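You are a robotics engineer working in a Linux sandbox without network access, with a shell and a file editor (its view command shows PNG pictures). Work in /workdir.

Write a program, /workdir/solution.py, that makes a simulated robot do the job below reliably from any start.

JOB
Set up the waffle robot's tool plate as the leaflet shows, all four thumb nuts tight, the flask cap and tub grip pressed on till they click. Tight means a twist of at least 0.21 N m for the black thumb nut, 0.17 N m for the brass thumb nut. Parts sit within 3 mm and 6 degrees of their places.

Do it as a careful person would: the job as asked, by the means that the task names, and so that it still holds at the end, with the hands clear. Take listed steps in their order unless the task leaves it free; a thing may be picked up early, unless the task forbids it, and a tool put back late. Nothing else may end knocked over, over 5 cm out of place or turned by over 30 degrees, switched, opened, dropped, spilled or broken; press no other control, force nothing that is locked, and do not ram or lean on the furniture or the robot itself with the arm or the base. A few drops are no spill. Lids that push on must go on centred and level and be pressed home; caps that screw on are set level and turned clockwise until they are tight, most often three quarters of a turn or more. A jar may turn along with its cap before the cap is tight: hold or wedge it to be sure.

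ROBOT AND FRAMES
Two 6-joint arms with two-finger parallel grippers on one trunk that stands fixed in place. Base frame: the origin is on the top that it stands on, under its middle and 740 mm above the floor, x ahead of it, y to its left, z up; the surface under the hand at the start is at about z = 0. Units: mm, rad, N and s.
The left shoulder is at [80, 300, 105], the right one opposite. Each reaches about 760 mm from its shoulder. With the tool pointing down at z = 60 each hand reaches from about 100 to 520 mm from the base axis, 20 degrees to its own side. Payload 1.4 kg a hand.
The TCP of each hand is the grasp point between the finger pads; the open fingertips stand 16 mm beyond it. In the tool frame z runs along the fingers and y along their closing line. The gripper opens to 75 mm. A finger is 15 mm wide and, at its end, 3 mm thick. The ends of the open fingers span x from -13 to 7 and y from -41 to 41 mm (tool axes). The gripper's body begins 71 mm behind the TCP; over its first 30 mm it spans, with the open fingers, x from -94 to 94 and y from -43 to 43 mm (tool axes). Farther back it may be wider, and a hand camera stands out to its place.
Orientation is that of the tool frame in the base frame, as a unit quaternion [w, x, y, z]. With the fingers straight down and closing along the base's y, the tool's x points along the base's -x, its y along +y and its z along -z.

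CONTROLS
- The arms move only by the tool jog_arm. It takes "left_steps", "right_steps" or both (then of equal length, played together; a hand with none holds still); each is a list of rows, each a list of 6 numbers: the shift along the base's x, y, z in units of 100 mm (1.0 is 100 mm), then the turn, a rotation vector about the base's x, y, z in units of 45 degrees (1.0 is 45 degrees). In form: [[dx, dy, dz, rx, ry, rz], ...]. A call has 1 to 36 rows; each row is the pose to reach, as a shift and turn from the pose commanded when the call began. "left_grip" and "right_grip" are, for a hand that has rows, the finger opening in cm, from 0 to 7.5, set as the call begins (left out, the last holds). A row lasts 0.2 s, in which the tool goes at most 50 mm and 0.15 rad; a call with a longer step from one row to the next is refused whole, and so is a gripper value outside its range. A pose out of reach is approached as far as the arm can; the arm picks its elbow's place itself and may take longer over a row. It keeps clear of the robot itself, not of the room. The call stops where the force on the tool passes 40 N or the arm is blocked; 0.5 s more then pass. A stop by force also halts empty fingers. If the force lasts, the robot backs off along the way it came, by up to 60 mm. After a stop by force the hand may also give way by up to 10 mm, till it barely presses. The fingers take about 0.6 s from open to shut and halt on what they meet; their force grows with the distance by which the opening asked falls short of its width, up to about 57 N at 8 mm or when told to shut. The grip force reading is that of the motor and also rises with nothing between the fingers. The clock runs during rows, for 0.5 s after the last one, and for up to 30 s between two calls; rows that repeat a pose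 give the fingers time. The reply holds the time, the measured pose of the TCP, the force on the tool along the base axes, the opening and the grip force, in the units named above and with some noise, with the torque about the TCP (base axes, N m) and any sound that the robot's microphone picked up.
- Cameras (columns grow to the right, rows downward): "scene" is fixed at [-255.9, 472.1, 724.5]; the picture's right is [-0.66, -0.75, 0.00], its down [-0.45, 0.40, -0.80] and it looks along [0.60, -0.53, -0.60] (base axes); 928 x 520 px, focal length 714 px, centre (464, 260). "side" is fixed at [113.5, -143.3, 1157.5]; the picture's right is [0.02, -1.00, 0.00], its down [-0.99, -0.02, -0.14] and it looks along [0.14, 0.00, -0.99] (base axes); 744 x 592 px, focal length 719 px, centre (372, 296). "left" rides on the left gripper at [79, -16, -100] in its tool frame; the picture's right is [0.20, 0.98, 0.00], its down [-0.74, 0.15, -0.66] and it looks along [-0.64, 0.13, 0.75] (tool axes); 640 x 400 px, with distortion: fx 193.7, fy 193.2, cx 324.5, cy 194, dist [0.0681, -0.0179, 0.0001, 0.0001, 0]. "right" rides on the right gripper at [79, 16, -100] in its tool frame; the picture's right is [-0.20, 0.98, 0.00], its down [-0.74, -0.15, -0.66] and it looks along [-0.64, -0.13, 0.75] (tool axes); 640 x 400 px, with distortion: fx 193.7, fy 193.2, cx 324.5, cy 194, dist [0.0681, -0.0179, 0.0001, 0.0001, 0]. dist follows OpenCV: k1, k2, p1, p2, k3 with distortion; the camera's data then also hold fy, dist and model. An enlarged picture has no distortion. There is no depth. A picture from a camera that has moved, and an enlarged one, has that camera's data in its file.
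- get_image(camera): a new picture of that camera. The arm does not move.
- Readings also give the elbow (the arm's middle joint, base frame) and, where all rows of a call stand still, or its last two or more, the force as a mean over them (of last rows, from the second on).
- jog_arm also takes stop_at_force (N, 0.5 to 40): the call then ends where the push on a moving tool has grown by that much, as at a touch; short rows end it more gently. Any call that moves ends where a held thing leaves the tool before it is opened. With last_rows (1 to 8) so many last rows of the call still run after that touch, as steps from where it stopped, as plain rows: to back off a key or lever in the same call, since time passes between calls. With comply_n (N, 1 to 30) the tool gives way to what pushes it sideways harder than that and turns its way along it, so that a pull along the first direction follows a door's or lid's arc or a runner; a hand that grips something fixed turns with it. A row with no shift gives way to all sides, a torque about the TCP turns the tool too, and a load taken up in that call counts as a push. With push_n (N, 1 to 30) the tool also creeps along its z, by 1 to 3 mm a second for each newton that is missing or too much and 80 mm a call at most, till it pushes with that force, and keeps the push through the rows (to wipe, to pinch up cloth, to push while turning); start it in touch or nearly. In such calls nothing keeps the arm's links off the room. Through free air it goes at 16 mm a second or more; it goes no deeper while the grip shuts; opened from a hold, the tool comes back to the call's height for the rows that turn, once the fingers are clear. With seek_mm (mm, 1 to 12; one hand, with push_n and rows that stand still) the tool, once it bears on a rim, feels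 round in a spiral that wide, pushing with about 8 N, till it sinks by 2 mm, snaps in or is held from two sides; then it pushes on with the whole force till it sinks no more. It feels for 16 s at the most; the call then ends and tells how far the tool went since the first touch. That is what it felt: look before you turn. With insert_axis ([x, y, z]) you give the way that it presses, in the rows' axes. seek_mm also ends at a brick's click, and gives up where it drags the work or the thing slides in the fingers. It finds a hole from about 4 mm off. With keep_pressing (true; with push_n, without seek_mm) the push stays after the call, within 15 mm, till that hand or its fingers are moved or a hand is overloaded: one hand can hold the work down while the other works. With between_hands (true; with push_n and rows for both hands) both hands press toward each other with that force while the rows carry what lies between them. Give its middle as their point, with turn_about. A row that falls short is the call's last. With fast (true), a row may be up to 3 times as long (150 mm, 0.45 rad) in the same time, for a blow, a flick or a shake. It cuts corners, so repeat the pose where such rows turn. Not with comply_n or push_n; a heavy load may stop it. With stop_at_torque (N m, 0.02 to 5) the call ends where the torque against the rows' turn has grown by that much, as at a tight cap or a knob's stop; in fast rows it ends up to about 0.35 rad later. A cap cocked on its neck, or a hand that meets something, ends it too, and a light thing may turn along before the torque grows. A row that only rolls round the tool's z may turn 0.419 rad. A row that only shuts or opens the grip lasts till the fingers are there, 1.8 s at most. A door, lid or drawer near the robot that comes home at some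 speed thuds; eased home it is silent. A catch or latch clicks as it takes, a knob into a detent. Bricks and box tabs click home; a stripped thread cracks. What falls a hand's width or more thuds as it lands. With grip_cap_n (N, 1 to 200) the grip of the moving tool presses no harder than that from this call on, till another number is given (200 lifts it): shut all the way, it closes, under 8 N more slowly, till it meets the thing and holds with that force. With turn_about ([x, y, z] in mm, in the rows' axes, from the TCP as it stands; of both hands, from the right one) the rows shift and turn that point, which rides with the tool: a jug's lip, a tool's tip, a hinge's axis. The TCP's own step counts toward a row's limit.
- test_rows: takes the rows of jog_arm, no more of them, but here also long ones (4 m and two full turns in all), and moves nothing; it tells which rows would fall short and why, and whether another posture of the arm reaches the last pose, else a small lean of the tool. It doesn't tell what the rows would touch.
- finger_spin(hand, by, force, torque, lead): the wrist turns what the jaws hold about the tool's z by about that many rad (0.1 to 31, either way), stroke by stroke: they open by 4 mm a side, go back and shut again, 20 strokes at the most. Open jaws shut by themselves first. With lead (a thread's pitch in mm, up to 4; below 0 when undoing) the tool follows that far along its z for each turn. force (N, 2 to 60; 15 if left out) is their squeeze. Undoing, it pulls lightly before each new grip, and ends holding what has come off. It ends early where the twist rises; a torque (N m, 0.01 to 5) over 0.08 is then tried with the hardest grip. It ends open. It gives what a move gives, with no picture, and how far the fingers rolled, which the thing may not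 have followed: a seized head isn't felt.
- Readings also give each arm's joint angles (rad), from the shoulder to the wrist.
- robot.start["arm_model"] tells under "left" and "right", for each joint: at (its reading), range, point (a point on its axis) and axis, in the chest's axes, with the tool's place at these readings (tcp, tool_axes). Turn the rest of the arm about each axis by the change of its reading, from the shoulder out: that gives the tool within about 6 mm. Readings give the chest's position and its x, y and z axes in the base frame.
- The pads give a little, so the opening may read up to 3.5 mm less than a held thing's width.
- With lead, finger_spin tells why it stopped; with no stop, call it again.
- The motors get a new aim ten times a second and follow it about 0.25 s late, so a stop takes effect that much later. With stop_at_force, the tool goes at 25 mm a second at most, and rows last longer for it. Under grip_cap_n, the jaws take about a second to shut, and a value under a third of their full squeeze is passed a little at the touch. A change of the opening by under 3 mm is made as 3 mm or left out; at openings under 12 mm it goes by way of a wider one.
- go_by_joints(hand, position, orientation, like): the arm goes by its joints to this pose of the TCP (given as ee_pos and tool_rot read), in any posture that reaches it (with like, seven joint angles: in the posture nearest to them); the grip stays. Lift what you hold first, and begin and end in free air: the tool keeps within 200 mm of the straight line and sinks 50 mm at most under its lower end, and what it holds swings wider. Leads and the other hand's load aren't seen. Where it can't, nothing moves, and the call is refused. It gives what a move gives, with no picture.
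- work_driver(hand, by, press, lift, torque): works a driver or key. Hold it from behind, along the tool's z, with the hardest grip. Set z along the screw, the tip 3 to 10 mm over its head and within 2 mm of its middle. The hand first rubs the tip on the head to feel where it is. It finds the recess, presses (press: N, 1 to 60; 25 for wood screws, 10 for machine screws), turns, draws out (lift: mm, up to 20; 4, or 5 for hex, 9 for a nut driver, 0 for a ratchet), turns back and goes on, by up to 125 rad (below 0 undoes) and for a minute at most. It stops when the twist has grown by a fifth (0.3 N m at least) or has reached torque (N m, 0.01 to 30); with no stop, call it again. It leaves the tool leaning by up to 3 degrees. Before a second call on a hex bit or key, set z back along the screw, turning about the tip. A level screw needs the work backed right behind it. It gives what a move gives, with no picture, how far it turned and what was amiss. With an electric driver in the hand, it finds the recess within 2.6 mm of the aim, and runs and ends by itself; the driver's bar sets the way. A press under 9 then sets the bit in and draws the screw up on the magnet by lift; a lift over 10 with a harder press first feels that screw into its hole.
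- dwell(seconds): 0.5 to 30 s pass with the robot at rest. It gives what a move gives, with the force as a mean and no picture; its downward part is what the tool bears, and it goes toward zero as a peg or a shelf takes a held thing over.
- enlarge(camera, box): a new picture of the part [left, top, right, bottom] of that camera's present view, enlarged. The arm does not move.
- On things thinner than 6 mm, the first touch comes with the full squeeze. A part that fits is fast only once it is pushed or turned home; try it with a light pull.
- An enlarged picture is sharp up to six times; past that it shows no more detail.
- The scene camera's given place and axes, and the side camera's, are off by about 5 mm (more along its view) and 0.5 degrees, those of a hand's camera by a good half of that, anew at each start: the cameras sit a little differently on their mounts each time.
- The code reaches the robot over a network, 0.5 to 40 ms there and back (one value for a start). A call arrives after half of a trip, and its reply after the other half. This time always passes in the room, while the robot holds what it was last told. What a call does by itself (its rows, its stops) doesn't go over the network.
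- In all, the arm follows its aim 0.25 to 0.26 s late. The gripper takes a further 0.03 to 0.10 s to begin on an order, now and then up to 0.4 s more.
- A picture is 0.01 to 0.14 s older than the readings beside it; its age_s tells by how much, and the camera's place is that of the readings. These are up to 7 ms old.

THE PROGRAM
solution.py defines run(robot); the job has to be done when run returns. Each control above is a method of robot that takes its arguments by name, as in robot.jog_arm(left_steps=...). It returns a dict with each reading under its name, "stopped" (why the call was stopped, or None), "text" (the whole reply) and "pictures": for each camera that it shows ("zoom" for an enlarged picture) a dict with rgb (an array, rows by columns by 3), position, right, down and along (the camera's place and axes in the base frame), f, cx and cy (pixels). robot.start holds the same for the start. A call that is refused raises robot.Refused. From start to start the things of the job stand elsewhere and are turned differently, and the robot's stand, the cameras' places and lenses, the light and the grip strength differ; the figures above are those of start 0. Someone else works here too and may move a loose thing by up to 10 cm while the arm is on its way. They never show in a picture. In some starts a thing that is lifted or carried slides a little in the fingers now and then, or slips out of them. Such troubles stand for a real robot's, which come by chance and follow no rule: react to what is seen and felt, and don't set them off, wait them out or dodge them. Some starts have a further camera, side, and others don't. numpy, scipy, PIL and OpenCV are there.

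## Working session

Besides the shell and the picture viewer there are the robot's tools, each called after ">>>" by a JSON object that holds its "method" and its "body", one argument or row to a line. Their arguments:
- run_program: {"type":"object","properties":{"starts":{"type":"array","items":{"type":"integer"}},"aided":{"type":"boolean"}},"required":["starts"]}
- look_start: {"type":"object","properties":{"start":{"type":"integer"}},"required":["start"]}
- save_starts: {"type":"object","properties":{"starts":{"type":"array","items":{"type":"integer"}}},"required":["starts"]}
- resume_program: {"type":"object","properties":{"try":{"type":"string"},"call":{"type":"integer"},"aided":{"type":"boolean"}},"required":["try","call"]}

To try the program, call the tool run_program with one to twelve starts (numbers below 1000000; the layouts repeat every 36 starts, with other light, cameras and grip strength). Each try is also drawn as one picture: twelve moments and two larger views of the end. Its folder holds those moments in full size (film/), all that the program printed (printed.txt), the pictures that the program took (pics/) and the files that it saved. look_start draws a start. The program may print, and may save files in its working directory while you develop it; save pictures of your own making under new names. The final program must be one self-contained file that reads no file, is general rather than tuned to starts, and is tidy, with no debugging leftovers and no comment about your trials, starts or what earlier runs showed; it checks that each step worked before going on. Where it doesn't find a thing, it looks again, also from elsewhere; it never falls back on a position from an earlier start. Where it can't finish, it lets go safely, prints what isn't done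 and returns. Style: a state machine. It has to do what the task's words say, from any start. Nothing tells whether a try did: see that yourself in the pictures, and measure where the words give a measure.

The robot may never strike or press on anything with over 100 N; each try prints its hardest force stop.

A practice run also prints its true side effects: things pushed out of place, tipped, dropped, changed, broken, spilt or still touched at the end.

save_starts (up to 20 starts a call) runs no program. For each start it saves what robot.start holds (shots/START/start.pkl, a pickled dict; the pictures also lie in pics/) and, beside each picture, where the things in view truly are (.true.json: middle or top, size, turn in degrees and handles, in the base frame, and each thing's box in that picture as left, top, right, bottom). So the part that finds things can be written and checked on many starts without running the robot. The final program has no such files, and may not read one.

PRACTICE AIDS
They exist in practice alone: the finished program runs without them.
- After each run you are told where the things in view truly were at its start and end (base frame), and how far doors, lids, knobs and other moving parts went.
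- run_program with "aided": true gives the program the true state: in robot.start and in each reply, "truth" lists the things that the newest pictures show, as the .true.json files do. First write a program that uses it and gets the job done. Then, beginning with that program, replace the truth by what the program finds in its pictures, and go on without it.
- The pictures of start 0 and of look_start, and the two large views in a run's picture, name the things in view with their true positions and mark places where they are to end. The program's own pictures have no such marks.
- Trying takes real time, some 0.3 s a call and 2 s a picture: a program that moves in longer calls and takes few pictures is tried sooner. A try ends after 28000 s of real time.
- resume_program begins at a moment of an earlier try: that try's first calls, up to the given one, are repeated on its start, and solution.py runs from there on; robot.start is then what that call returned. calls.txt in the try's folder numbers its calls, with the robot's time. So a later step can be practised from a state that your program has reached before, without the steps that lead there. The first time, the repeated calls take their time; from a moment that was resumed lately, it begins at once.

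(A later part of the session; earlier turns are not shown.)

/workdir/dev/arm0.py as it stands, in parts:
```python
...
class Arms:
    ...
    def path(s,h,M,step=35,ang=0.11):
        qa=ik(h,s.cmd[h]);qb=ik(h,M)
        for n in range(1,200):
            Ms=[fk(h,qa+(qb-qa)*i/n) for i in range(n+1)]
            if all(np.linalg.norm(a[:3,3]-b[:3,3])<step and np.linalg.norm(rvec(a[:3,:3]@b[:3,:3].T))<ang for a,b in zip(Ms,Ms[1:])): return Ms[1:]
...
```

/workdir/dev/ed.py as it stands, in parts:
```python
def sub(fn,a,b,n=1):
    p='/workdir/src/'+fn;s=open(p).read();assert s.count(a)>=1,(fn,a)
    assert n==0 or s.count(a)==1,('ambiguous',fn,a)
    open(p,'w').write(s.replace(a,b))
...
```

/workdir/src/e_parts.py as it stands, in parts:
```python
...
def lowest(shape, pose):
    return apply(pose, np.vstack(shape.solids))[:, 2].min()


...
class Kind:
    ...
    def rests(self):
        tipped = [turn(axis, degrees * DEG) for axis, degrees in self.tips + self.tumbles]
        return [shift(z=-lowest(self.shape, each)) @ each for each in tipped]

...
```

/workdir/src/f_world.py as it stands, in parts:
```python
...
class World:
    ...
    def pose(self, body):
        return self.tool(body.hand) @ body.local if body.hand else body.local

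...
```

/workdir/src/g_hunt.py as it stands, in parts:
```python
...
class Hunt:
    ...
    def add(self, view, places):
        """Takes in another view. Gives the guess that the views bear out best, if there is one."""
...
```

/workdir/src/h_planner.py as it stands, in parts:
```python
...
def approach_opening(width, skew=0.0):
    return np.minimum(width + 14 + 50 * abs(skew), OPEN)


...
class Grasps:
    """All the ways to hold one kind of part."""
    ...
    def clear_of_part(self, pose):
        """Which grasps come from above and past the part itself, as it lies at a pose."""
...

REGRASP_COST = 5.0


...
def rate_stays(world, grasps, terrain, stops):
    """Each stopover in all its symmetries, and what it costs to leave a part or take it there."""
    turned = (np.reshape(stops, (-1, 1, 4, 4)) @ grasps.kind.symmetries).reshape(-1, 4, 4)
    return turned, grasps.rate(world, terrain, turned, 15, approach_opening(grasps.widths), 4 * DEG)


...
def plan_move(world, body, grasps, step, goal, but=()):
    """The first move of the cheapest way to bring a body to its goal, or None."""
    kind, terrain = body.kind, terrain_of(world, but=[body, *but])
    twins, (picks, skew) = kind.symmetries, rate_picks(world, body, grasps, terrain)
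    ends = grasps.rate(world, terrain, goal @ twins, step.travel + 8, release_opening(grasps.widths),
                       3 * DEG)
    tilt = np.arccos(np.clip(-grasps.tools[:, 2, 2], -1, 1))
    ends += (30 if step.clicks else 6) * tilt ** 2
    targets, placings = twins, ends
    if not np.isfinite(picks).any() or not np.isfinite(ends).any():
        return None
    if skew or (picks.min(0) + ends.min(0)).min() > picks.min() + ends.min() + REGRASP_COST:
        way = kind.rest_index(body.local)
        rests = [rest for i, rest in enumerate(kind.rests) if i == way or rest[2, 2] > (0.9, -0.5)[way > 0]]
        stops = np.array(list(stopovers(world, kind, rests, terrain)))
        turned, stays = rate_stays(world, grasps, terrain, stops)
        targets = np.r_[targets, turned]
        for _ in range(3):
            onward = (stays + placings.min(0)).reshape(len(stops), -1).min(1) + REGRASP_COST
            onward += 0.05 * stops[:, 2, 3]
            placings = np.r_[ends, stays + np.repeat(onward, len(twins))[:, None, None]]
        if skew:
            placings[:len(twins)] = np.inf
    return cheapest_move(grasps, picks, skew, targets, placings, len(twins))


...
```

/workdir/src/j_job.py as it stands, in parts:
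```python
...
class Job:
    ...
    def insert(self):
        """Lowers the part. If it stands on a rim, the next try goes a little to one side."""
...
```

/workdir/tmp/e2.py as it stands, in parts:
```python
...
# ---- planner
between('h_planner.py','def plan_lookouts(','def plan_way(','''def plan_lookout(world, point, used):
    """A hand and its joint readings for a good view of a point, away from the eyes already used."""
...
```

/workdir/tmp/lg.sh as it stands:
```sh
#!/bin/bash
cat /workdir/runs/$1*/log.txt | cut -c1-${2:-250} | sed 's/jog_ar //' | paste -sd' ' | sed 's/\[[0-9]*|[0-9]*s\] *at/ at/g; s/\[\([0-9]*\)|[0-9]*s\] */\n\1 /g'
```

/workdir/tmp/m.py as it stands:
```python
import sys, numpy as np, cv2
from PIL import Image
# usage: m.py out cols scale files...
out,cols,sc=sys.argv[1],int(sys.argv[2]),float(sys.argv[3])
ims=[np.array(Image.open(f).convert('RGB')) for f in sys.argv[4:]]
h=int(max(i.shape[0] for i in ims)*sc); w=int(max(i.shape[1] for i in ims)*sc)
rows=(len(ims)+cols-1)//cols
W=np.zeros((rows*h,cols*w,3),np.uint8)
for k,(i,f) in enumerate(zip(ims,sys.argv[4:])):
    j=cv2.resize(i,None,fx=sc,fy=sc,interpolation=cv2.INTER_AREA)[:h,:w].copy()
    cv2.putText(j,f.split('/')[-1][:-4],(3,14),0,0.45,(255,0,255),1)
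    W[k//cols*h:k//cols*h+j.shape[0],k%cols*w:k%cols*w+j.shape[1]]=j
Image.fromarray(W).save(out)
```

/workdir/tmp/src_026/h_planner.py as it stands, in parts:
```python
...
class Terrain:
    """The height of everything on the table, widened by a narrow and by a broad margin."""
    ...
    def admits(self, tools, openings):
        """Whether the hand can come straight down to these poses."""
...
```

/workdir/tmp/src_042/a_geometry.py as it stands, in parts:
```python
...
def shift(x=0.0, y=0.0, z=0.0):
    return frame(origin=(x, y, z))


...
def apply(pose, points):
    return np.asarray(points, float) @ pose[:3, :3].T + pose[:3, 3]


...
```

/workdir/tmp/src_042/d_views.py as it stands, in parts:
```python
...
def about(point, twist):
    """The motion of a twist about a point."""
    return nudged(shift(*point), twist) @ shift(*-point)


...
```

```bash
cd /workdir; cat > tmp/q.py <<'EOF'
import sys; sys.path.insert(0,'/workdir/dev')
from data import *
from h_planner import *
for n in ('nut','brass','cap','brush'):
    k=KINDS[n];g=Grasps(k);T=Terrain([],room=False)
    print(n)
    for ri in range(3):
        ok=set()
        for tw in k.symmetries:
            p=shift(300,0)@k.rests[ri]@tw
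            c=g.clear_of_part(p).copy();tools=p@g.tools
            c[c]=T.admits(tools[c],approach_opening(g.widths[c]))
            for i in np.nonzero(c)[0]:
                a=g.tools[i,:3,2];ok.add((int(round(np.degrees(np.arctan2(a[1],-a[2])))),round(g.costs[i],1)))
        d={}
        for a,c in ok: d[a]=min(d.get(a,9),c)
        print(' ',ri,sorted(d.items()))
EOF
python3 tmp/q.py | cut -c1-420; sed -n 1,40p src/b_kinematics.py
```

```text
nut
  0 [(-50, np.float64(0.0)), (-40, np.float64(0.0)), (-30, np.float64(0.0)), (-20, np.float64(0.0)), (-10, np.float64(0.0)), (0, np.float64(0.0)), (10, np.float64(0.0)), (20, np.float64(0.0)), (30, np.float64(0.0))]
  1 [(-140, np.float64(0.0)), (-130, np.float64(0.0)), (-120, np.float64(0.0)), (-110, np.float64(0.0)), (-100, np.float64(0.0)), (-90, np.float64(0.0)), (-80, np.float64(0.0)), (-70, np.float64(0.0)), (-60, np.float64(0.0)), (40, np.float64(0.0)), (50, np.float64(0.0)), (60, np.float64(0.0)), (70, np.float64(0.0)), (80, np.float64(0.0)), (90, np.float64(0.0)), (100, np.float64(0.0)), (110, np.float64(0.0)), (120, np
  2 [(-170, np.float64(1.2)), (-160, np.float64(3.0)), (-150, np.float64(3.0)), (130, np.float64(3.6)), (140, np.float64(3.6)), (150, np.float64(3.0)), (160, np.float64(3.0)), (170, np.float64(1.2)), (180, np.float64(1.2))]
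brass
  0 [(-50, np.float64(0.0)), (-40, np.float64(0.0)), (-30, np.float64(0.0)), (-20, np.float64(0.0)), (-10, np.float64(0.0)), (0, np.float64(0.0)), (10, np.float64(0.0)), (20, np.float64(0.0)), (30, np.float64(0.0))]
  1 [(-140, np.float64(0.0)), (-130, np.float64(0.0)), (-120, np.float64(0.0)), (-110, np.float64(0.0)), (-100, np.float64(0.0)), (-90, np.float64(0.0)), (-80, np.float64(0.0)), (-70, np.float64(0.0)), (-60, np.float64(0.0)), (40, np.float64(0.0)), (50, np.float64(0.0)), (60, np.float64(0.0)), (70, np.float64(0.0)), (80, np.float64(0.0)), (90, np.float64(0.0)), (100, np.float64(0.0)), (110, np.float64(0.0)), (120, np
  2 [(-170, np.float64(1.2)), (-160, np.float64(3.0)), (-150, np.float64(3.0)), (130, np.float64(3.6)), (140, np.float64(3.6)), (150, np.float64(3.0)), (160, np.float64(3.0)), (170, np.float64(1.2)), (180, np.float64(1.2))]
cap
  0 [(-50, np.float64(0.6)), (-40, np.float64(0.6)), (-30, np.float64(0.6)), (-20, np.float64(0.0)), (-10, np.float64(0.0)), (0, np.float64(0.0)), (10, np.float64(0.0)), (20, np.float64(0.0)), (30, np.float64(0.6))]
  1 [(-140, np.float64(0.0)), (-130, np.float64(0.0)), (-120, np.float64(0.0)), (-110, np.float64(0.0)), (-100, np.float64(0.0)), (-90, np.float64(0.0)), (-80, np.float64(0.0)), (-70, np.float64(0.0)), (-60, np.float64(0.0)), (40, np.float64(0.0)), (50, np.float64(0.0)), (60, np.float64(0.0)), (70, np.float64(0.0)), (80, np.float64(0.0)), (90, np.float64(0.0)), (100, np.float64(0.0)), (110, np.float64(0.0)), (120, np
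  2 [(-170, np.float64(0.6)), (-160, np.float64(1.2)), (-150, np.float64(1.2)), (130, np.float64(3.0)), (140, np.float64(1.2)), (150, np.float64(1.2)), (160, np.float64(1.2)), (170, np.float64(0.6)), (180, np.float64(0.6))]
brush
  0 [(-60, np.float64(0.0)), (-50, np.float64(0.0)), (-40, np.float64(0.0)), (-30, np.float64(0.0)), (-20, np.float64(0.0)), (-10, np.float64(0.0)), (0, np.float64(0.0)), (10, np.float64(0.0)), (20, np.float64(0.0)), (30, np.float64(0.0)), (40, np.float64(0.0)), (50, np.float64(0.0)), (60, np.float64(0.0))]
  1 [(-140, np.float64(0.0)), (-130, np.float64(0.0)), (-120, np.float64(0.0)), (-110, np.float64(0.0)), (-100, np.float64(0.0)), (-90, np.float64(0.0)), (-80, np.float64(0.0)), (-70, np.float64(0.0)), (-60, np.float64(0.0)), (-50, np.float64(1.2)), (40, np.float64(0.0)), (50, np.float64(0.0)), (60, np.float64(0.0)), (70, np.float64(0.0)), (80, np.float64(0.0)), (90, np.float64(0.0)), (100, np.float64(0.0)), (110, np
  2 [(-170, np.float64(0.6)), (-160, np.float64(0.6)), (-150, np.float64(0.6)), (130, np.float64(0.6)), (140, np.float64(0.6)), (150, np.float64(0.6)), (160, np.float64(0.6)), (170, np.float64(0.6)), (180, np.float64(0.0))]
from a_geometry import *

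# -------------------------------------------------------------------------------- kinematics
# The joints are counted as yaw, shoulder, elbow, pitch, swing and roll. With all at zero the
# upper arm stands upright, the forearm points ahead and the fingers point down.

SIDES = {'left': 1, 'right': -1}
FINGERS_DOWN = np.diag([-1.0, 1.0, -1.0, 1.0])
JOINT_AXES = np.array([Z, Y, Y, Y, X, Z])
UPPER_ARM, FOREARM, WRIST, TCP = 264.0, (245.0, 0.0, 60.0), 74.0, (-44.0, 0.0, -166.3)
LINKS = np.array([(0, 0, 0), (20, 0, 0), (0, 0, UPPER_ARM), FOREARM, (0, 0, -WRIST), (0, 0, 0)])
JOINT_LOW = np.array([-2.58, -1.536, -1.536, -3.107, -1.536, -2.059])
JOINT_HIGH = np.array([2.58, 2.059, 1.483, -0.035, 1.536, 2.059])
FLANGE = shift(*TCP) @ FINGERS_DOWN


def shoulder(hand):
    return np.array([60.0, 300.0 * SIDES[hand], 105.0])


def posture(hand, degrees):
    """Joint readings from those of the right arm, in degrees."""
    return np.array(degrees) * DEG * (1 if hand == 'right' else np.array([-1, 1, 1, 1, -1, -1]))


def link_frames(hand, joints):
    """The frames of the six links and of the tool."""
    frames = [shift(*shoulder(hand))]
    for axis, link, angle in zip(JOINT_AXES, LINKS, joints):
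        frames.append(frames[-1] @ frame(rot(axis * angle), link))
    return frames[1:] + [frames[-1] @ FLANGE]


def tool_pose(hand, joints):
    return link_frames(hand, joints)[-1]


def solve_joints(hand, poses, offsets=0.0):
    """The joint readings for one or many tool poses, and how far they keep from their limits."""
    links = poses @ inv(FLANGE)
```

```bash
cd /workdir; cat > tmp/e1.py <<'EOF'
import sys; sys.path.insert(0,'/workdir/dev')
from ed import *
sub('h_planner.py',"""        turned, stays = rate_stays(world, grasps, terrain, stops)
        targets = np.r_[targets, turned]
        for _ in range(3):
            onward = (stays + placings.min(0)).reshape(len(stops), -1).min(1) + REGRASP_COST
""","""        turned, takes = rate_stays(world, grasps, terrain, stops)
        stays = takes
        if body.local[2, 2] < -0.8:
            turned, stays = rate_stays(world, grasps, terrain, [toppling(kind, stop) for stop in stops])
        targets = np.r_[targets, turned]
        for _ in range(3):
            onward = (takes + placings.min(0)).reshape(len(stops), -1).min(1) + REGRASP_COST
""")
sub('h_planner.py',"""REGRASP_COST = 5.0
""","""def toppling(kind, pose):
    \"\"\"A pose a little nearer to upside down, from which a part falls onto its side by itself.\"\"\"
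    leant = about(apply(pose, kind.shape.middle), np.r_[0, 0, 0, 12 * DEG * np.cross(Z, pose[:3, 2])]) @ pose
    return shift(z=lowest(kind.shape, pose) - lowest(kind.shape, leant)) @ leant


REGRASP_COST = 5.0
""")
EOF
python3 tmp/e1.py;  time OMP_NUM_THREADS=1 python3 tmp/mc.py 10 nut brass cap brush 2>&1 | cut -c1-200 | head -60
```

```text
nut 0 moves 1.0 t 0.2 bad 0/10 []
nut 1 moves 1.3 t 1.9 bad 0/10 []
nut 2 moves 3.1 t 5.3 bad 0/10 []
brass 0 moves 1.3 t 0.3 bad 0/10 []
brass 1 moves 1.1 t 1.3 bad 0/10 []
brass 2 moves 2.0 t 4.0 bad 0/10 []
cap 0 moves 1.2 t 0.2 bad 0/10 []
cap 1 moves 1.7 t 1.9 bad 0/10 []
cap 2 moves 3.2 t 4.8 bad 0/10 []
brush 0 moves 1.1 t 0.1 bad 0/10 []
brush 1 moves 1.7 t 1.4 bad 0/10 []
brush 2 moves 2.0 t 3.9 bad 0/10 []
real	2m15.261s
user	4m3.248s
sys	0m16.372s
```

```bash
cd /workdir; ls runs/043 | head -20; cat tmp/sm.sh; d=$(ls -d runs/043/*44*/ | head -1); echo $d; grep -n "CHOOSE right skewer\|CHOOSE fork clamp\|CHOOSE brass" $d/log.txt | head
```

```text
#!/bin/bash
# short summary of a run
/workdir/tmp/lg.sh $1 ${2:-150} | grep -E "^[0-9]+ (APPROACH|SEARCH|SHOVE|CLEAR|LOSE|BACK|PUT|!!|hunt|SURVEY|AUDIT|FINISH|ABANDON|Traceback)" | sed 's/APPROACH //; s/ skew 0//; s/ tilt 0//; s/ -> final//; s/ [0-9]* poses//' | cut -c1-${2:-100}
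ls: cannot access 'runs/043': No such file or directory
ls: cannot access 'runs/043/*44*/': No such file or directory
grep: /log.txt: No such file or directory
```

```bash
cd /workdir; ls runs | tail -12; cat tmp/lg.sh
```

```text
039_start1
040_start19
041_start19
042_start37
042_start50
043_start38
043_start39
043_start40
043_start41
043_start42
043_start43
043_start44
#!/bin/bash
cat /workdir/runs/$1*/log.txt | cut -c1-${2:-250} | sed 's/jog_ar //' | paste -sd' ' | sed 's/\[[0-9]*|[0-9]*s\] *at/ at/g; s/\[\([0-9]*\)|[0-9]*s\] */\n\1 /g'
```

```bash
cd /workdir; tmp/lg.sh 043_start44 260 > tmp/l.txt; grep -n "CHOOSE right skewer\|CHOOSE fork clamp\|CHOOSE brass\|CHOOSE batter" tmp/l.txt | head; for d in runs/03[5-9]_* runs/04*; do [ -f $d/log.txt ] && awk -v d=$d '/CHOOSE/{s=$3" "$4} /RELEASE/{r=$0} /jog_ar/{p=l;l=$0} /RELEASE/{match(l,/F \[[^]]*\]/);F=substr(l,RSTART,RLENGTH)} /CHECK/ && (s~/skewer|fork clamp/){sub(/.*CHECK/,"");sub(/.*RELEASE/,"",r);print d,s,F,"rel",r,"chk",$0}' $d/log.txt; done | sed 's/runs.//' | head -70
```

```text
554:534 CHOOSE right skewer try 0 missing [] 
569:553 CHOOSE right skewer try 1 missing [] 
600:579 CHOOSE right skewer try 2 missing [] 
635:605 CHOOSE fork clamp try 0 missing [] 
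666:638 CHOOSE fork clamp try 1 missing [] 
707:669 CHOOSE brass nut try 0 missing [] 
738:692 CHOOSE brass nut try 1 missing [] 
786:729 CHOOSE batter tub try 0 missing [] 
043_start39 left skewer F [0 -0 2] rel  [0.1 -0.9 -0.6][0.1 -0.0 -0.2] chk  [-0.5 0.5 -0.1] 0.8
043_start39 right skewer F [5 -4 5] rel  [0.9 -0.5 0.1][-0.3 -0.1 0.1] chk  [-0.4 -0.3 -0.1] 1.0
043_start39 fork clamp F [-3 4 -1] rel  [-1.2 -0.3 -1.5][0.2 0.1 -0.2] chk  [-0.3 -0.2 -0.5] 0.4
043_start41 left skewer F [1 -1 9] rel  [0.3 -0.7 1.5][-0.1 -0.2 -0.0] chk  [-0.4 0.5 0.0] 0.8
043_start41 right skewer F [5 4 10] rel  [0.0 0.2 0.2][0.2 0.3 -0.0] chk  [-0.2 -0.2 -0.1] 0.5
043_start41 fork clamp F [4 -5 6] rel  [-0.4 0.4 -1.3][-0.0 0.0 -0.2] chk  [0.0 0.3 -0.3] 0.3
043_start44 left skewer F [2 -3 6] rel  [0.7 0.8 -0.5][-0.2 0.1 0.3] chk  [-0.5 0.0 -0.2] 0.9
043_start44 right skewer F [6 1 12] rel  [-1.2 0.6 -0.3][-0.2 0.1 -0.0] chk  [-0.6 0.2 0.6] 1.2
043_start44 fork clamp F [4 2 11] rel  [-0.4 -0.5 0.9][0.2 0.1 0.1] chk  [-0.3 -0.2 0.5] 3.4
```

```bash
cd /workdir; sed -n 600,706p tmp/l.txt | cut -c1-230; ls runs | tr '\n' ' ' | cut -c1-1500; ls runs/042_start50 | head
```

```text
579 CHOOSE right skewer try 2 missing [] 
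580 l 19 [166.4 132.6 123.0]  -> [334.8 175.7 178.3] F [4 -2 2] M [0.08 -0.01 0.00] gap 40.8 0.1   t895 
581 l 18 [-139.1 362.5 126.8]  -> [196.3 536.1 306.1] F [1 3 4] M [0.03 -0.01 -0.02] gap 40.8 0.2   t899  at [-1.2 -2.1 2.2] 
583 APPROACH skewer right w12 tilt 0 skew 0 at [172 53 0] -> final 
584 r 22 [157.5 420.9 19.7]  -> [352.4 -113.5 321.6] F [3 2 4] M [0.02 0.10 0.03] gap 49.7 0.1   t905 
585 r 22 [-191.4 176.6 -189.0]  -> [162.5 61.1 135.5] F [-0 5 2] M [-0.07 -0.05 0.05] gap 49.7 0.0   t910  at [-3.4 1.2 2.6] 
586 r 1 [0.0 0.0 0.0] {'right_grip': 2.6} -> [162.3 62.4 135.5] F [-1 -5 -2] M [0.00 0.01 0.00] gap 25.7 0.0   t911 
587 view 140 right clamp 0.96 skewer 0.98 
588 r 6 [4.0 -0.9 -71.8]  -> [167.0 61.7 63.4] F [-1 2 1] M [-0.04 0.02 0.01] gap 25.7 0.0   t913  at [1.0 0.4 -1.1] 
589 view 141 right skewer 0.90 
590 r 2 [-0.8 0.2 -19.1]  -> [167.0 60.0 44.1] F [-1 2 2] M [-0.01 0.00 -0.02] gap 25.7 0.0   t915  at [1.0 -2.1 -0.2] 
591 view 142 right skewer 0.92 
591 GRASP  
592 r 1 [-0.9 1.6 -5.8]  -> [166.1 62.9 37.9] F [-1 -1 1] M [-0.04 0.01 -0.04] gap 25.7 0.1   t916  at [0.2 0.7 -0.4] 
593 r 1 [-0.4 -0.1 -3.5]  -> [165.9 62.9 34.2] F [-0 -0 1] M [-0.05 -0.01 -0.01] gap 25.7 0.1   t916  at [0.3 0.5 -0.1] 
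594 r 1 [0.0 0.0 0.0] {'grip_cap_n': 200.0, 'right_grip': 0.0} -> [165.1 63.0 34.0] F [0 -2 -0] M [-0.03 -0.02 -0.03] gap 10.8 54.1   t917 
595 r 2 [-0.2 -0.0 9.0]  -> [164.2 63.1 40.0] F [-1 -1 -2] M [0.05 -0.01 0.03] gap 10.8 53.9   t918  at [-1.1 0.4 -2.0] 
596 view 143 right skewer 0.96 
596 held err [-133.6 198.9 -21.6][3.2 -0.7 155.4] slide [-3.0 -0.0 1.4][0.2 -2.2 -1.8] 
596 CARRY  
597 r 23 [66.5 -76.2 269.5]  -> [232.2 -13.2 311.9] F [-2 -4 -6] M [0.03 -0.08 -0.02] gap 10.8 54.1   t924 
598 r 23 [70.1 -125.2 -240.8]  -> [301.6 -139.3 73.0] F [0 -0 1] M [-0.03 0.01 0.04] gap 10.8 54.5   t929  at [-0.7 -0.2 1.8] 
599 view 144 right holder 0.99 body 0.93 cradle 0.98 dock 0.96 skewer 0.98 plate 0.91 skewer 0.84 
599 held err [0.9 -0.3 20.4][0.5 -0.4 -0.4] slide [-3.0 -0.1 1.3][0.0 -2.2 -1.2] 
599 ALIGN  
600 r 2 [-0.7 -0.1 -12.4]  -> [300.6 -139.0 60.8] F [-0 -0 1] M [0.00 0.08 0.02] gap 10.8 54.3   t931  at [-0.1 -0.4 0.0] 
601 view 145 right holder 0.99 body 0.95 cradle 0.98 dock 0.97 skewer 0.99 plate 0.91 skewer 0.87 
601 held err [0.1 -0.5 8.6][0.2 -0.0 -0.7] slide [-3.0 -0.2 1.2][0.0 -2.2 -0.9] 
601 INSERT [0.1 -0.5 8.6][0.2 -0.0 -0.7] 
602 r 4 [-0.3 0.4 -10.7]  -> [299.4 -137.7 51.8] F [6 1 12] M [-0.12 0.15 0.01] gap 10.8 53.8   t933  at [-1.0 0.6 1.7] 
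602 RELEASE [-1.2 0.6 -0.3][-0.2 0.1 -0.0] 
603 r 1 [0.0 0.0 0.0] {'right_grip': 1.7} -> [299.1 -139.0 52.7] F [-1 0 0] M [-0.05 0.03 0.03] gap 16.8 0.0   t935 
604 r 4 [-1.2 -1.7 32.2]  -> [300.2 -139.1 79.7] F [2 2 -2] M [0.02 -0.02 -0.01] gap 16.8 0.1   t936  at [1.0 0.5 -1.0] 
605 view 146 right body 0.91 holder 0.99 dock 0.96 cradle 0.96 skewer 0.98 plate 0.92 brass 0.85 skewer 0.94 
605 CHECK [-0.6 0.2 0.6] 1.2 
605 CHOOSE fork clamp try 0 missing [] 
607 APPROACH clamp right w60 tilt 0 skew 0 at [140 -60 -0] -> final 
608 r 12 [-160.7 88.7 49.5]  -> [137.4 -50.9 131.0] F [1 1 2] M [-0.03 0.06 0.05] gap 16.8 0.0   t940  at [-0.8 1.4 0.2] 
609 r 1 [0.0 0.0 0.0] {'right_grip': 7.4} -> [138.3 -51.2 130.8] F [0 0 0] M [-0.03 0.00 0.01] gap 74.4 0.1   t942 
610 view 147 right clamp 0.94 
611 r 6 [-1.5 0.4 -74.0]  -> [137.6 -50.2 58.1] F [-0 -0 2] M [-0.04 -0.01 0.02] gap 74.4 0.0   t944  at [0.6 0.1 0.7] 
612 view 148 right clamp 0.99 
613 r 2 [-0.5 0.3 -20.5]  -> [137.3 -49.8 37.0] F [0 -0 2] M [-0.05 -0.01 0.01] gap 74.4 0.1   t945  at [0.1 -0.2 -0.4] 
614 view 149 right clamp 0.99 
614 GRASP  
615 r 1 [0.3 -0.1 -6.0]  -> [137.8 -49.6 30.9] F [-1 1 2] M [-0.04 0.05 -0.02] gap 74.4 0.0   t946  at [1.0 -0.2 -0.4] 
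616 r 1 [-0.7 -0.2 0.9]  -> [137.4 -49.9 30.7] F [1 3 1] M [0.02 0.03 0.01] gap 74.4 0.0   t946  at [0.6 -0.5 -0.6] 
617 r 1 [-0.2 0.6 -4.5]  -> [135.9 -50.3 26.4] F [-0 -3 0] M [0.04 0.03 0.03] gap 74.4 0.0   t947  at [-0.8 -1.0 -0.9] 
618 r 1 [0.0 0.0 0.0] {'grip_cap_n': 200.0, 'right_grip': 0.0} -> [136.3 -49.8 26.3] F [1 0 4] M [-0.01 0.01 0.01] gap 59.5 54.1   t949 
619 r 2 [-0.2 -1.2 8.4]  -> [136.2 -50.6 32.8] F [1 0 -3] M [0.02 0.01 0.01] gap 59.5 54.1   t950  at [-0.2 -0.5 -1.5] 
620 view 150 right clamp 0.99 
620 held err [-162.5 62.8 -29.0][-0.2 -0.2 -18.6] slide [0.9 -0.1 -0.7][0.1 0.1 0.3] 
620 CARRY  
621 r 14 [167.8 -68.4 59.1]  -> [216.1 -67.0 81.7] F [-1 -0 -0] M [-0.01 -0.01 -0.03] gap 0.0 42.0 stopped in row 7 (right hand): the held thing left the tool; the commanded pose is now the stopped in row 7 (right hand): the held 
621 !! Slipped 
621 LOSE_LOAD  
622 r 1 [0.0 0.0 0.0] {'right_grip': 7.5} -> [216.0 -66.9 81.7] F [0 1 -0] M [-0.03 -0.01 0.02] gap 74.9 0.1   t953 
623 r 4 [-0.5 -2.1 30.2]  -> [215.8 -68.6 110.7] F [-0 -1 -3] M [0.04 -0.08 -0.02] gap 74.9 0.0   t955  at [-0.5 -0.8 -1.0] 
623 SEARCH  
624 r 21 [-19.4 -468.4 192.1]  -> [197.9 -539.0 301.7] F [-2 2 -5] M [-0.03 -0.05 0.02] gap 74.9 0.1   t960  at [0.4 -0.8 -2.2] 
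626 l 34 [27.0 -593.7 -109.3]  -> [222.9 -56.3 195.6] F [1 -6 3] M [0.03 0.05 0.04] gap 40.8 0.0   t968  at [0.6 -1.3 -3.4] 
631 view 151 left holder 0.94 dock 0.87 plate 0.89 body 0.88 cradle 0.97 skewer 0.85 skewer 0.93 nut 0.90 nut 0.90 nut 0.82 brass 0.94 cap 0.98 
631 hunt clamp 19 poses -> [175.8 -63.6 -6.2][5 10 75] 0.71 26 False 9s 
633 l 35 [-48.2 38.9 -28.5]  -> [174.7 -18.2 168.7] F [-2 6 -3] M [-0.02 -0.01 0.07] gap 40.8 0.1   t985  at [-0.4 -1.9 -0.8] 
638 view 152 left plate 0.88 dock 0.63 nut 0.78 holder 0.86 nut 0.96 body 0.81 skewer 0.99 
638 hunt clamp 36 poses -> [179.9 -62.3 -0.5][-0 1 74] 0.93 129 True 10s 
638 CHOOSE fork clamp try 1 missing [] 
639 l 24 [20.5 555.0 136.5]  -> [195.0 534.5 302.9] F [2 1 3] M [0.01 0.08 -0.01] gap 40.8 0.1   t1001  at [-2.5 -3.7 -1.0] 
641 APPROACH clamp right w60 tilt 0 skew 0 at [180 -62 -0] -> final 
642 r 23 [-17.2 483.0 -172.7]  -> [180.4 -54.0 130.9] F [1 1 2] M [0.00 0.03 0.02] gap 74.9 0.0   t1007  at [1.1 1.4 1.6] 
643 r 1 [0.0 0.0 0.0] {'right_grip': 7.4} -> [180.4 -54.0 130.8] F [1 1 1] M [-0.01 0.07 0.04] gap 74.9 0.1   t1007 
644 view 153 right cap 0.97 plate 0.95 dock 0.65 clamp 0.97 
645 r 6 [-2.4 1.1 -75.1]  -> [176.3 -53.8 57.9] F [0 1 1] M [-0.01 0.04 0.01] gap 74.9 0.1   t1009  at [-0.9 -1.2 2.0] 
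646 view 154 right clamp 0.99 
647 r 2 [0.8 1.7 -21.5]  -> [177.1 -53.5 35.4] F [-1 -1 1] M [-0.06 0.02 -0.01] gap 74.9 0.0   t1011  at [-0.6 -1.3 -0.5] 
648 view 155 right clamp 0.99 
648 GRASP  
649 r 1 [0.5 1.0 -5.5]  -> [177.1 -52.6 30.1] F [-0 0 1] M [-0.09 0.00 0.00] gap 74.9 0.1   t1012  at [-0.7 -0.6 0.1] 
650 r 1 [1.1 1.0 0.6]  -> [178.3 -51.4 29.3] F [-3 -2 -0] M [-0.01 -0.02 -0.04] gap 74.9 0.1   t1012  at [0.6 0.6 -0.7] 
651 r 1 [-0.7 -0.8 0.5]  -> [178.5 -50.9 29.8] F [2 3 1] M [-0.03 -0.02 -0.02] gap 74.9 0.1   t1013  at [0.8 1.1 -0.2] 
652 r 1 [-0.1 -0.6 -5.0]  -> [177.8 -51.5 26.6] F [-1 1 3] M [-0.06 0.02 -0.03] gap 74.9 0.1   t1014  at [0.2 0.4 0.6] 
653 r 1 [0.0 0.0 0.0] {'grip_cap_n': 200.0, 'right_grip': 0.0} -> [177.8 -51.6 26.3] F [-3 -2 1] M [0.02 -0.02 -0.03] gap 59.3 54.5   t1015 
654 r 2 [0.3 -0.4 9.8]  -> [178.8 -51.5 32.6] F [-0 0 -3] M [0.07 -0.01 -0.02] gap 59.3 53.6   t1016  at [0.9 0.4 -1.7] 
655 view 156 right plate 0.93 clamp 0.99 
655 held err [-120.7 62.6 -29.0][-0.3 -0.1 -15.8] slide [-0.6 -0.2 0.3][0.3 0.0 0.4] 
655 CARRY  
656 r 13 [124.6 -67.5 60.2]  -> [303.5 -118.5 96.3] F [-0 -0 1] M [-0.06 0.03 -0.05] gap 59.3 54.3   t1020  at [0.9 0.7 1.3] 
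657 view 157 right dock 0.97 holder 1.00 body 0.84 skewer 0.98 skewer 0.96 plate 0.98 brass 0.81 clamp 0.97 
657 held err [1.0 1.2 38.8][-0.6 -0.2 0.0] slide [-0.5 -0.1 0.3][0.4 0.0 0.5] 
657 ALIGN  
658 r 2 [-1.4 -0.6 -10.3]  -> [301.3 -120.5 84.4] F [2 2 1] M [-0.08 -0.01 0.00] gap 59.3 53.9   t1022  at [-1.1 -0.8 -0.5] 
659 view 158 right dock 0.94 body 0.91 holder 1.00 skewer 0.96 skewer 0.99 plate 0.98 clamp 0.99 
659 held err [-1.4 -0.6 27.0][0.1 0.3 -0.1] slide [-0.5 -0.1 0.2][0.4 0.0 0.5] 
660 r 1 [1.4 0.3 0.2]  -> [302.7 -120.1 84.3] F [-2 0 -1] M [0.00 -0.02 -0.05] gap 59.3 54.2   t1023  at [0.2 -0.2 -0.8] 
661 view 159 right dock 0.95 body 0.93 holder 1.00 skewer 0.98 skewer 0.97 plate 0.98 clamp 0.98 
661 held err [0.0 -0.4 26.4][0.2 0.0 0.2] slide [-0.5 -0.1 0.2][0.4 0.0 0.5] 
661 INSERT [0.0 -0.4 26.4][0.2 0.0 0.2] 
662 r 2 [-0.5 0.2 -7.3]  -> [302.1 -119.6 78.5] F [-1 0 1] M [-0.02 0.00 0.01] gap 59.3 53.9   t1024  at [-0.5 0.1 0.4] 
663 r 3 [0.0 0.1 -6.0]  -> [302.4 -119.0 72.8] F [-2 -0 -0] M [0.01 -0.01 0.01] gap 59.3 53.5   t1025  at [-0.1 0.5 0.7] 
664 r 3 [0.1 0.0 -6.0]  -> [303.0 -119.4 67.0] F [1 2 1] M [-0.01 0.04 -0.01] gap 59.3 53.8   t1026  at [0.5 -0.1 0.9] 
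665 r 3 [-0.2 0.4 -6.0]  -> [303.3 -119.1 59.7] F [3 2 3] M [-0.10 0.08 0.04] gap 59.3 54.0   t1028  at [0.8 0.0 -0.4] 
666 r 2 [-0.0 0.1 -4.5]  -> [302.1 -119.6 58.5] F [4 2 11] M [-0.34 0.19 0.01] gap 59.3 53.6   t1028  at [-0.4 -0.6 2.9] 
666 RELEASE [-0.4 -0.5 0.9][0.2 0.1 0.1] 
667 r 1 [0.0 0.0 0.0] {'right_grip': 6.5} -> [302.8 -119.5 56.0] F [1 1 2] M [-0.01 0.02 -0.06] gap 65.3 0.1   t1029 
668 r 4 [0.1 -2.0 30.2]  -> [304.0 -120.7 83.2] F [1 -1 -3] M [0.02 -0.04 0.03] gap 65.3 0.0   t1031  at [1.1 -0.6 -0.8] 
669 view 160 right dock 0.96 body 0.97 holder 1.00 skewer 0.99 skewer 0.96 clamp 0.89 
669 CHECK [-0.3 -0.2 0.5] 3.4 
002_start0 003_start3 004_start0 005_start0 005_start14 006_start0 007_start0 007_start7 008_start1 008_start10 008_start11 008_start12 008_start13 008_start2 008_start3 008_start4 008_start5 008_start6 008_start8 008_start9 009_start5 010_start5 011_start5 012_start5 013_start5 014_start5 015_start1 015_start2 015_start3 015_start5 016_start0 016_start3 016_start5 016_start6 017_start0 018_start6 019_start6 020_start0 021_start0 022_start0 023_start0 023_start3 023_start5 023_start6 024_start5 024_start6 025_start0 025_start3 025_start5 025_start6 026_start1 026_start2 026_start4 026_start7 026_start8 026_start9 027_start1 028_start10 028_start11 028_start12 028_start13 028_start14 028_start15 029_start13 030_start12 031_start14 032_start13 033_start16 033_start17 033_start18 033_start19 033_start37 033_start49 033_start50 034_start19 035_start19 036_start19 037_start19 038_start19 039_start0 039_start1 040_start19 041_start19 042_start37 042_start50 043_start38 043_start39 043_start40 043_start41 043_start42 043_start43 043_start44 
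calls.txt
film
film.png
pics
printed.txt
solution.py
```

```bash
cd /workdir; for d in runs/02[5-9]_* runs/03*; do [ -f $d/log.txt ] && awk -v d=$d '/CHOOSE/{s=$3" "$4} /RELEASE/{r=$0} /jog_ar/{p=l;l=$0} /RELEASE/{match(l,/F \[[^]]*\]/);F=substr(l,RSTART,RLENGTH)} /CHECK/ && (s~/skewer|fork clamp|fork body/){sub(/.*CHECK/,"");sub(/.*RELEASE/,"",r);sub(/\]\[.*/,"]",r);print s,d,F,r,$0}' $d/log.txt; done | sed 's/runs.//; s/_start/_/' | sort | awk '{$1=substr($1,1,1);$2=substr($2,1,2);print}' | paste - - | cut -c1-170 | head -70
python3 tmp/m.py tmp/o.png 2 0.9 runs/043_start44/v146.jpg runs/043_start44/v160.jpg
```

```text
f bo 028_10 F [5 3 7] [-0.6 0.5 -0.8] [-0.2 0.3 -0.0] 0.2	f bo 028_11 F [4 -5 8] [-0.3 0.6 -0.2] [-0.0 0.4 0.7] 0.4
f bo 028_12 F [2 -3 7] [-0.3 0.2 0.2] [0.5 0.4 0.3] 0.2	f bo 028_13 F [5 -1 9] [-0.3 -0.1 -0.3] [-0.5 -0.3 0.2] 0.3
f bo 028_15 F [2 2 3] [0.2 0.1 0.1] [0.3 -0.1 0.7] 0.3	f bo 033_16 F [6 -4 8] [-1.2 -0.8 -0.8] [-0.1 0.4 0.5] 0.2
f bo 033_17 F [1 2 6] [-0.1 -0.3 0.1] [0.3 -0.5 0.6] 0.3	f bo 033_18 F [3 -4 6] [-0.7 -0.2 -0.8] [-0.4 0.5 0.0] 0.3
f bo 033_19 F [5 1 9] [-0.0 -0.1 -0.2] [0.1 -0.5 0.6] 0.2	f bo 033_37 F [1 1 4] [0.4 -0.4 -0.2] [0.2 0.4 0.5] 0.3
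f bo 033_49 F [5 1 12] [-0.1 0.3 0.1] [-0.2 0.3 0.3] 0.3	f cl 028_10 F [2 -4 4] [0.1 0.7 -1.4] [-0.4 0.1 -0.5] 0.4
f cl 028_11 F [0 1 2] [-0.0 -0.4 -1.1] [0.1 -0.2 -0.3] 0.4	f cl 028_12 F [1 0 2] [-0.1 -0.1 -1.2] [-0.2 -0.4 -0.5] 0.3
f cl 028_13 F [4 -0 7] [-0.3 -0.4 -1.1] [-0.4 0.6 -0.3] 0.2	f cl 028_15 F [4 -6 7] [0.3 0.5 -1.7] [0.1 0.6 -0.5] 0.4
f cl 033_16 F [1 1 0] [0.1 0.1 0.4] [-0.3 0.4 -0.5] 0.4	f cl 033_17 F [2 -4 1] [0.0 0.1 0.4] [0.2 0.5 -0.4] 0.1
f cl 033_18 F [3 -2 6] [-0.0 -0.3 -1.4] [-0.1 0.0 -0.3] 0.3	f cl 033_19 F [1 -1 3] [-0.1 -0.2 -0.7] [-0.4 0.8 -0.2] 0.3
f cl 033_37 F [1 0 5] [0.1 0.2 -1.0] [0.3 -0.0 -0.1] 0.2	f cl 033_49 F [1 -1 8] [-0.2 -0.0 -1.2] [-0.1 0.8 -0.2] 0.2
l sk 028_10 F [2 -0 2] [0.3 -0.2 0.0] [-0.2 0.1 0.4] 0.4	l sk 028_11 F [-2 2 3] [0.3 -0.5 -0.9] [-0.3 0.3 0.5] 0.7
l sk 028_12 F [-1 0 4] [0.6 0.0 -0.6] [0.3 0.2 -0.0] 0.9	l sk 028_13 F [4 -0 6] [0.8 -0.1 -0.5] [-0.3 0.4 0.3] 0.5
l sk 028_15 F [2 -2 1] [-0.4 -0.3 -0.8] [0.1 0.3 0.3] 0.6	l sk 033_16 F [-3 2 4] [1.3 0.6 -1.3] [-0.4 0.3 0.5] 1.3
l sk 033_17 F [-1 -0 8] [-0.2 0.5 -0.3] [-0.3 0.2 0.6] 0.9	l sk 033_18 F [1 0 6] [-0.0 -0.4 -0.8] [-0.6 -0.5 -0.0] 0.2
l sk 033_19 F [0 -0 10] [-1.0 -0.0 1.0] [-0.4 0.5 -0.2] 2.3	l sk 033_37 F [4 -0 10] [0.6 0.1 -0.5] [-0.4 0.0 0.1] 1.3
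l sk 033_49 F [2 -1 7] [0.3 -0.1 -0.8] [-0.5 0.4 -0.3] 0.5	r sk 028_10 F [-4 6 2] [-1.0 -0.2 -0.7] [-0.5 -0.3 -0.1] 0.2
r sk 028_11 F [4 -5 7] [-0.1 -0.3 -0.1] [-0.2 0.0 0.1] 0.2	r sk 028_12 F [0 -4 6] [-0.2 0.1 -0.9] [0.5 0.3 0.3] 0.6
r sk 028_13 F [2 -1 6] [0.4 0.1 -1.5] [-0.2 -0.3 0.3] 0.1	r sk 028_15 F [2 -2 3] [-0.2 -0.5 -1.1] [-0.4 -0.4 -0.4] 0.6
r sk 033_16 F [4 3 8] [-1.4 0.7 -0.8] [-0.3 -0.3 0.1] 0.9	r sk 033_17 F [2 0 8] [0.3 0.0 0.3] [-0.8 -0.4 0.1] 0.9
r sk 033_18 F [4 -2 7] [0.4 0.2 -0.7] [-0.6 0.0 -0.2] 0.2	r sk 033_19 F [1 -0 6] [0.2 0.3 -0.5] [-0.4 0.2 0.0] 0.4
r sk 033_37 F [-2 0 12] [0.5 0.1 0.5] [-0.4 -0.1 -0.0] 1.1	r sk 033_49 F [-1 -0 8] [-0.2 0.9 -0.9] [-0.5 0.3 -0.4] 0.4
```

View /workdir/tmp/o.png

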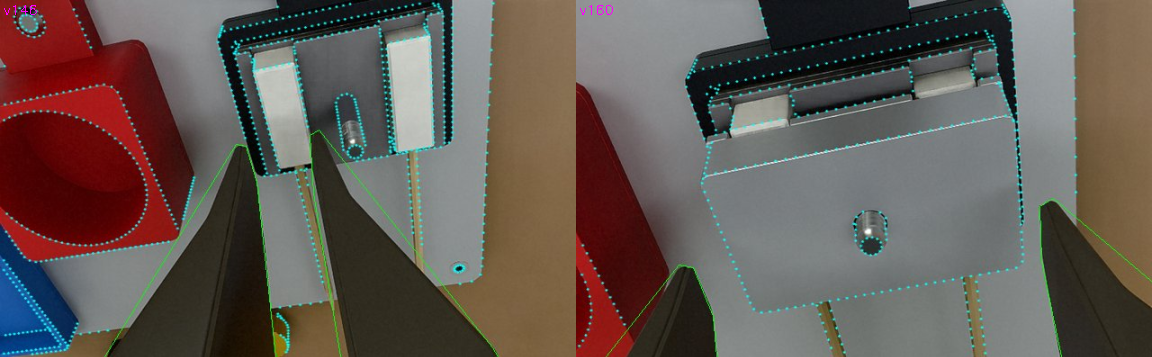

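```bash
cd /workdir; n=$(grep -n "DROP pull" tmp/l.txt | cut -d: -f1); sed -n "$n,\$p" tmp/l.txt | grep -v "^[0-9]* [lr] " | cut -c1-200 | head -40
```

```text
1020 !! DROP pull row 11 of 20 at [360 -339 109] 
1022 !! Slipped 
1022 LOSE_LOAD  
1024 SEARCH  
1031 view 248 right tub 0.77 plate 0.91 holder 0.96 cradle 0.84 grip 0.81 cap 0.94 brush 0.79 stand 1.00 nut 0.96 dock 0.51 skewer 0.80 flask 0.93 body 0.56 
1031 hunt pull 18 poses -> [294.3 -325.9 100.8][-171 0 -1] 0.82 39 False 18s 
1038 view 249 right plate 0.86 tub 0.73 holder 0.97 cradle 0.98 dock 0.60 clamp 0.95 grip 0.88 nut 0.91 nut 0.89 cap 0.89 brass 0.92 brush 0.71 body 0.69 nut 0.78 skewer 0.88 skewer 0.81 flask 0.91 st
1038 hunt pull 29 poses -> [300.0 -228.8 40.9][-168 0 -4] 0.75 32 False 20s 
1045 view 250 right plate 0.77 tub 0.84 holder 0.93 dock 0.88 cradle 0.94 grip 0.83 clamp 0.98 nut 0.81 body 0.78 nut 0.85 cap 0.93 brass 0.98 skewer 0.95 skewer 0.87 brush 0.41 nut 0.91 
1045 hunt pull 42 poses -> [300.0 -228.8 40.9][-168 0 -4] 0.75 32 False 24s 
1053 view 251 left plate 0.85 holder 0.94 tub 0.77 cradle 0.94 clamp 0.86 dock 0.56 nut 0.97 nut 0.95 brass 0.92 cap 0.91 body 0.71 skewer 0.68 skewer 0.84 flask 0.89 grip 0.90 nut 0.64 
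1053 hunt pull 52 poses -> None 28s 
1061 view 252 right tub 0.74 holder 0.98 plate 0.87 cradle 0.81 dock 0.77 nut 0.91 nut 0.93 cap 0.87 clamp 0.98 grip 0.98 body 0.44 brush 0.71 skewer 0.86 
1061 hunt pull 63 poses -> None 39s 
1068 view 253 right plate 0.95 cradle 0.93 nut 0.97 stand 0.93 grip 0.82 tub 0.95 
1068 hunt pull 79 poses -> [576.5 -372.2 13.9][26 -22 -87] 0.93 46 False 48s 
1075 view 254 right plate 0.84 cradle 0.68 stand 0.96 grip 0.78 tub 0.68 brush 0.40 
1075 hunt pull 96 poses -> [567.5 -373.6 44.0][124 126 6] 0.73 56 True 38s 
1075 CHOOSE pull block try 1 missing [] 
1075 CLEAR_WAY  
1075 SHOVE  
1075 FINISH cradle [0.3 -0.1 -0.1] 0.1 holder [0.0 -0.2 -0.1] 0.2 dock [0.2 -0.3 -0.1] 0.2 nut [-0.1 -0.1 0.0] 0.2 nut [-0.0 -0.0 0.0] 0.2 nut [-0.1 0.1 0.1] 0.3 body [-0.4 0.5 0.3] 1.1 skewer [-0.5 -
1076 REPORT 
```

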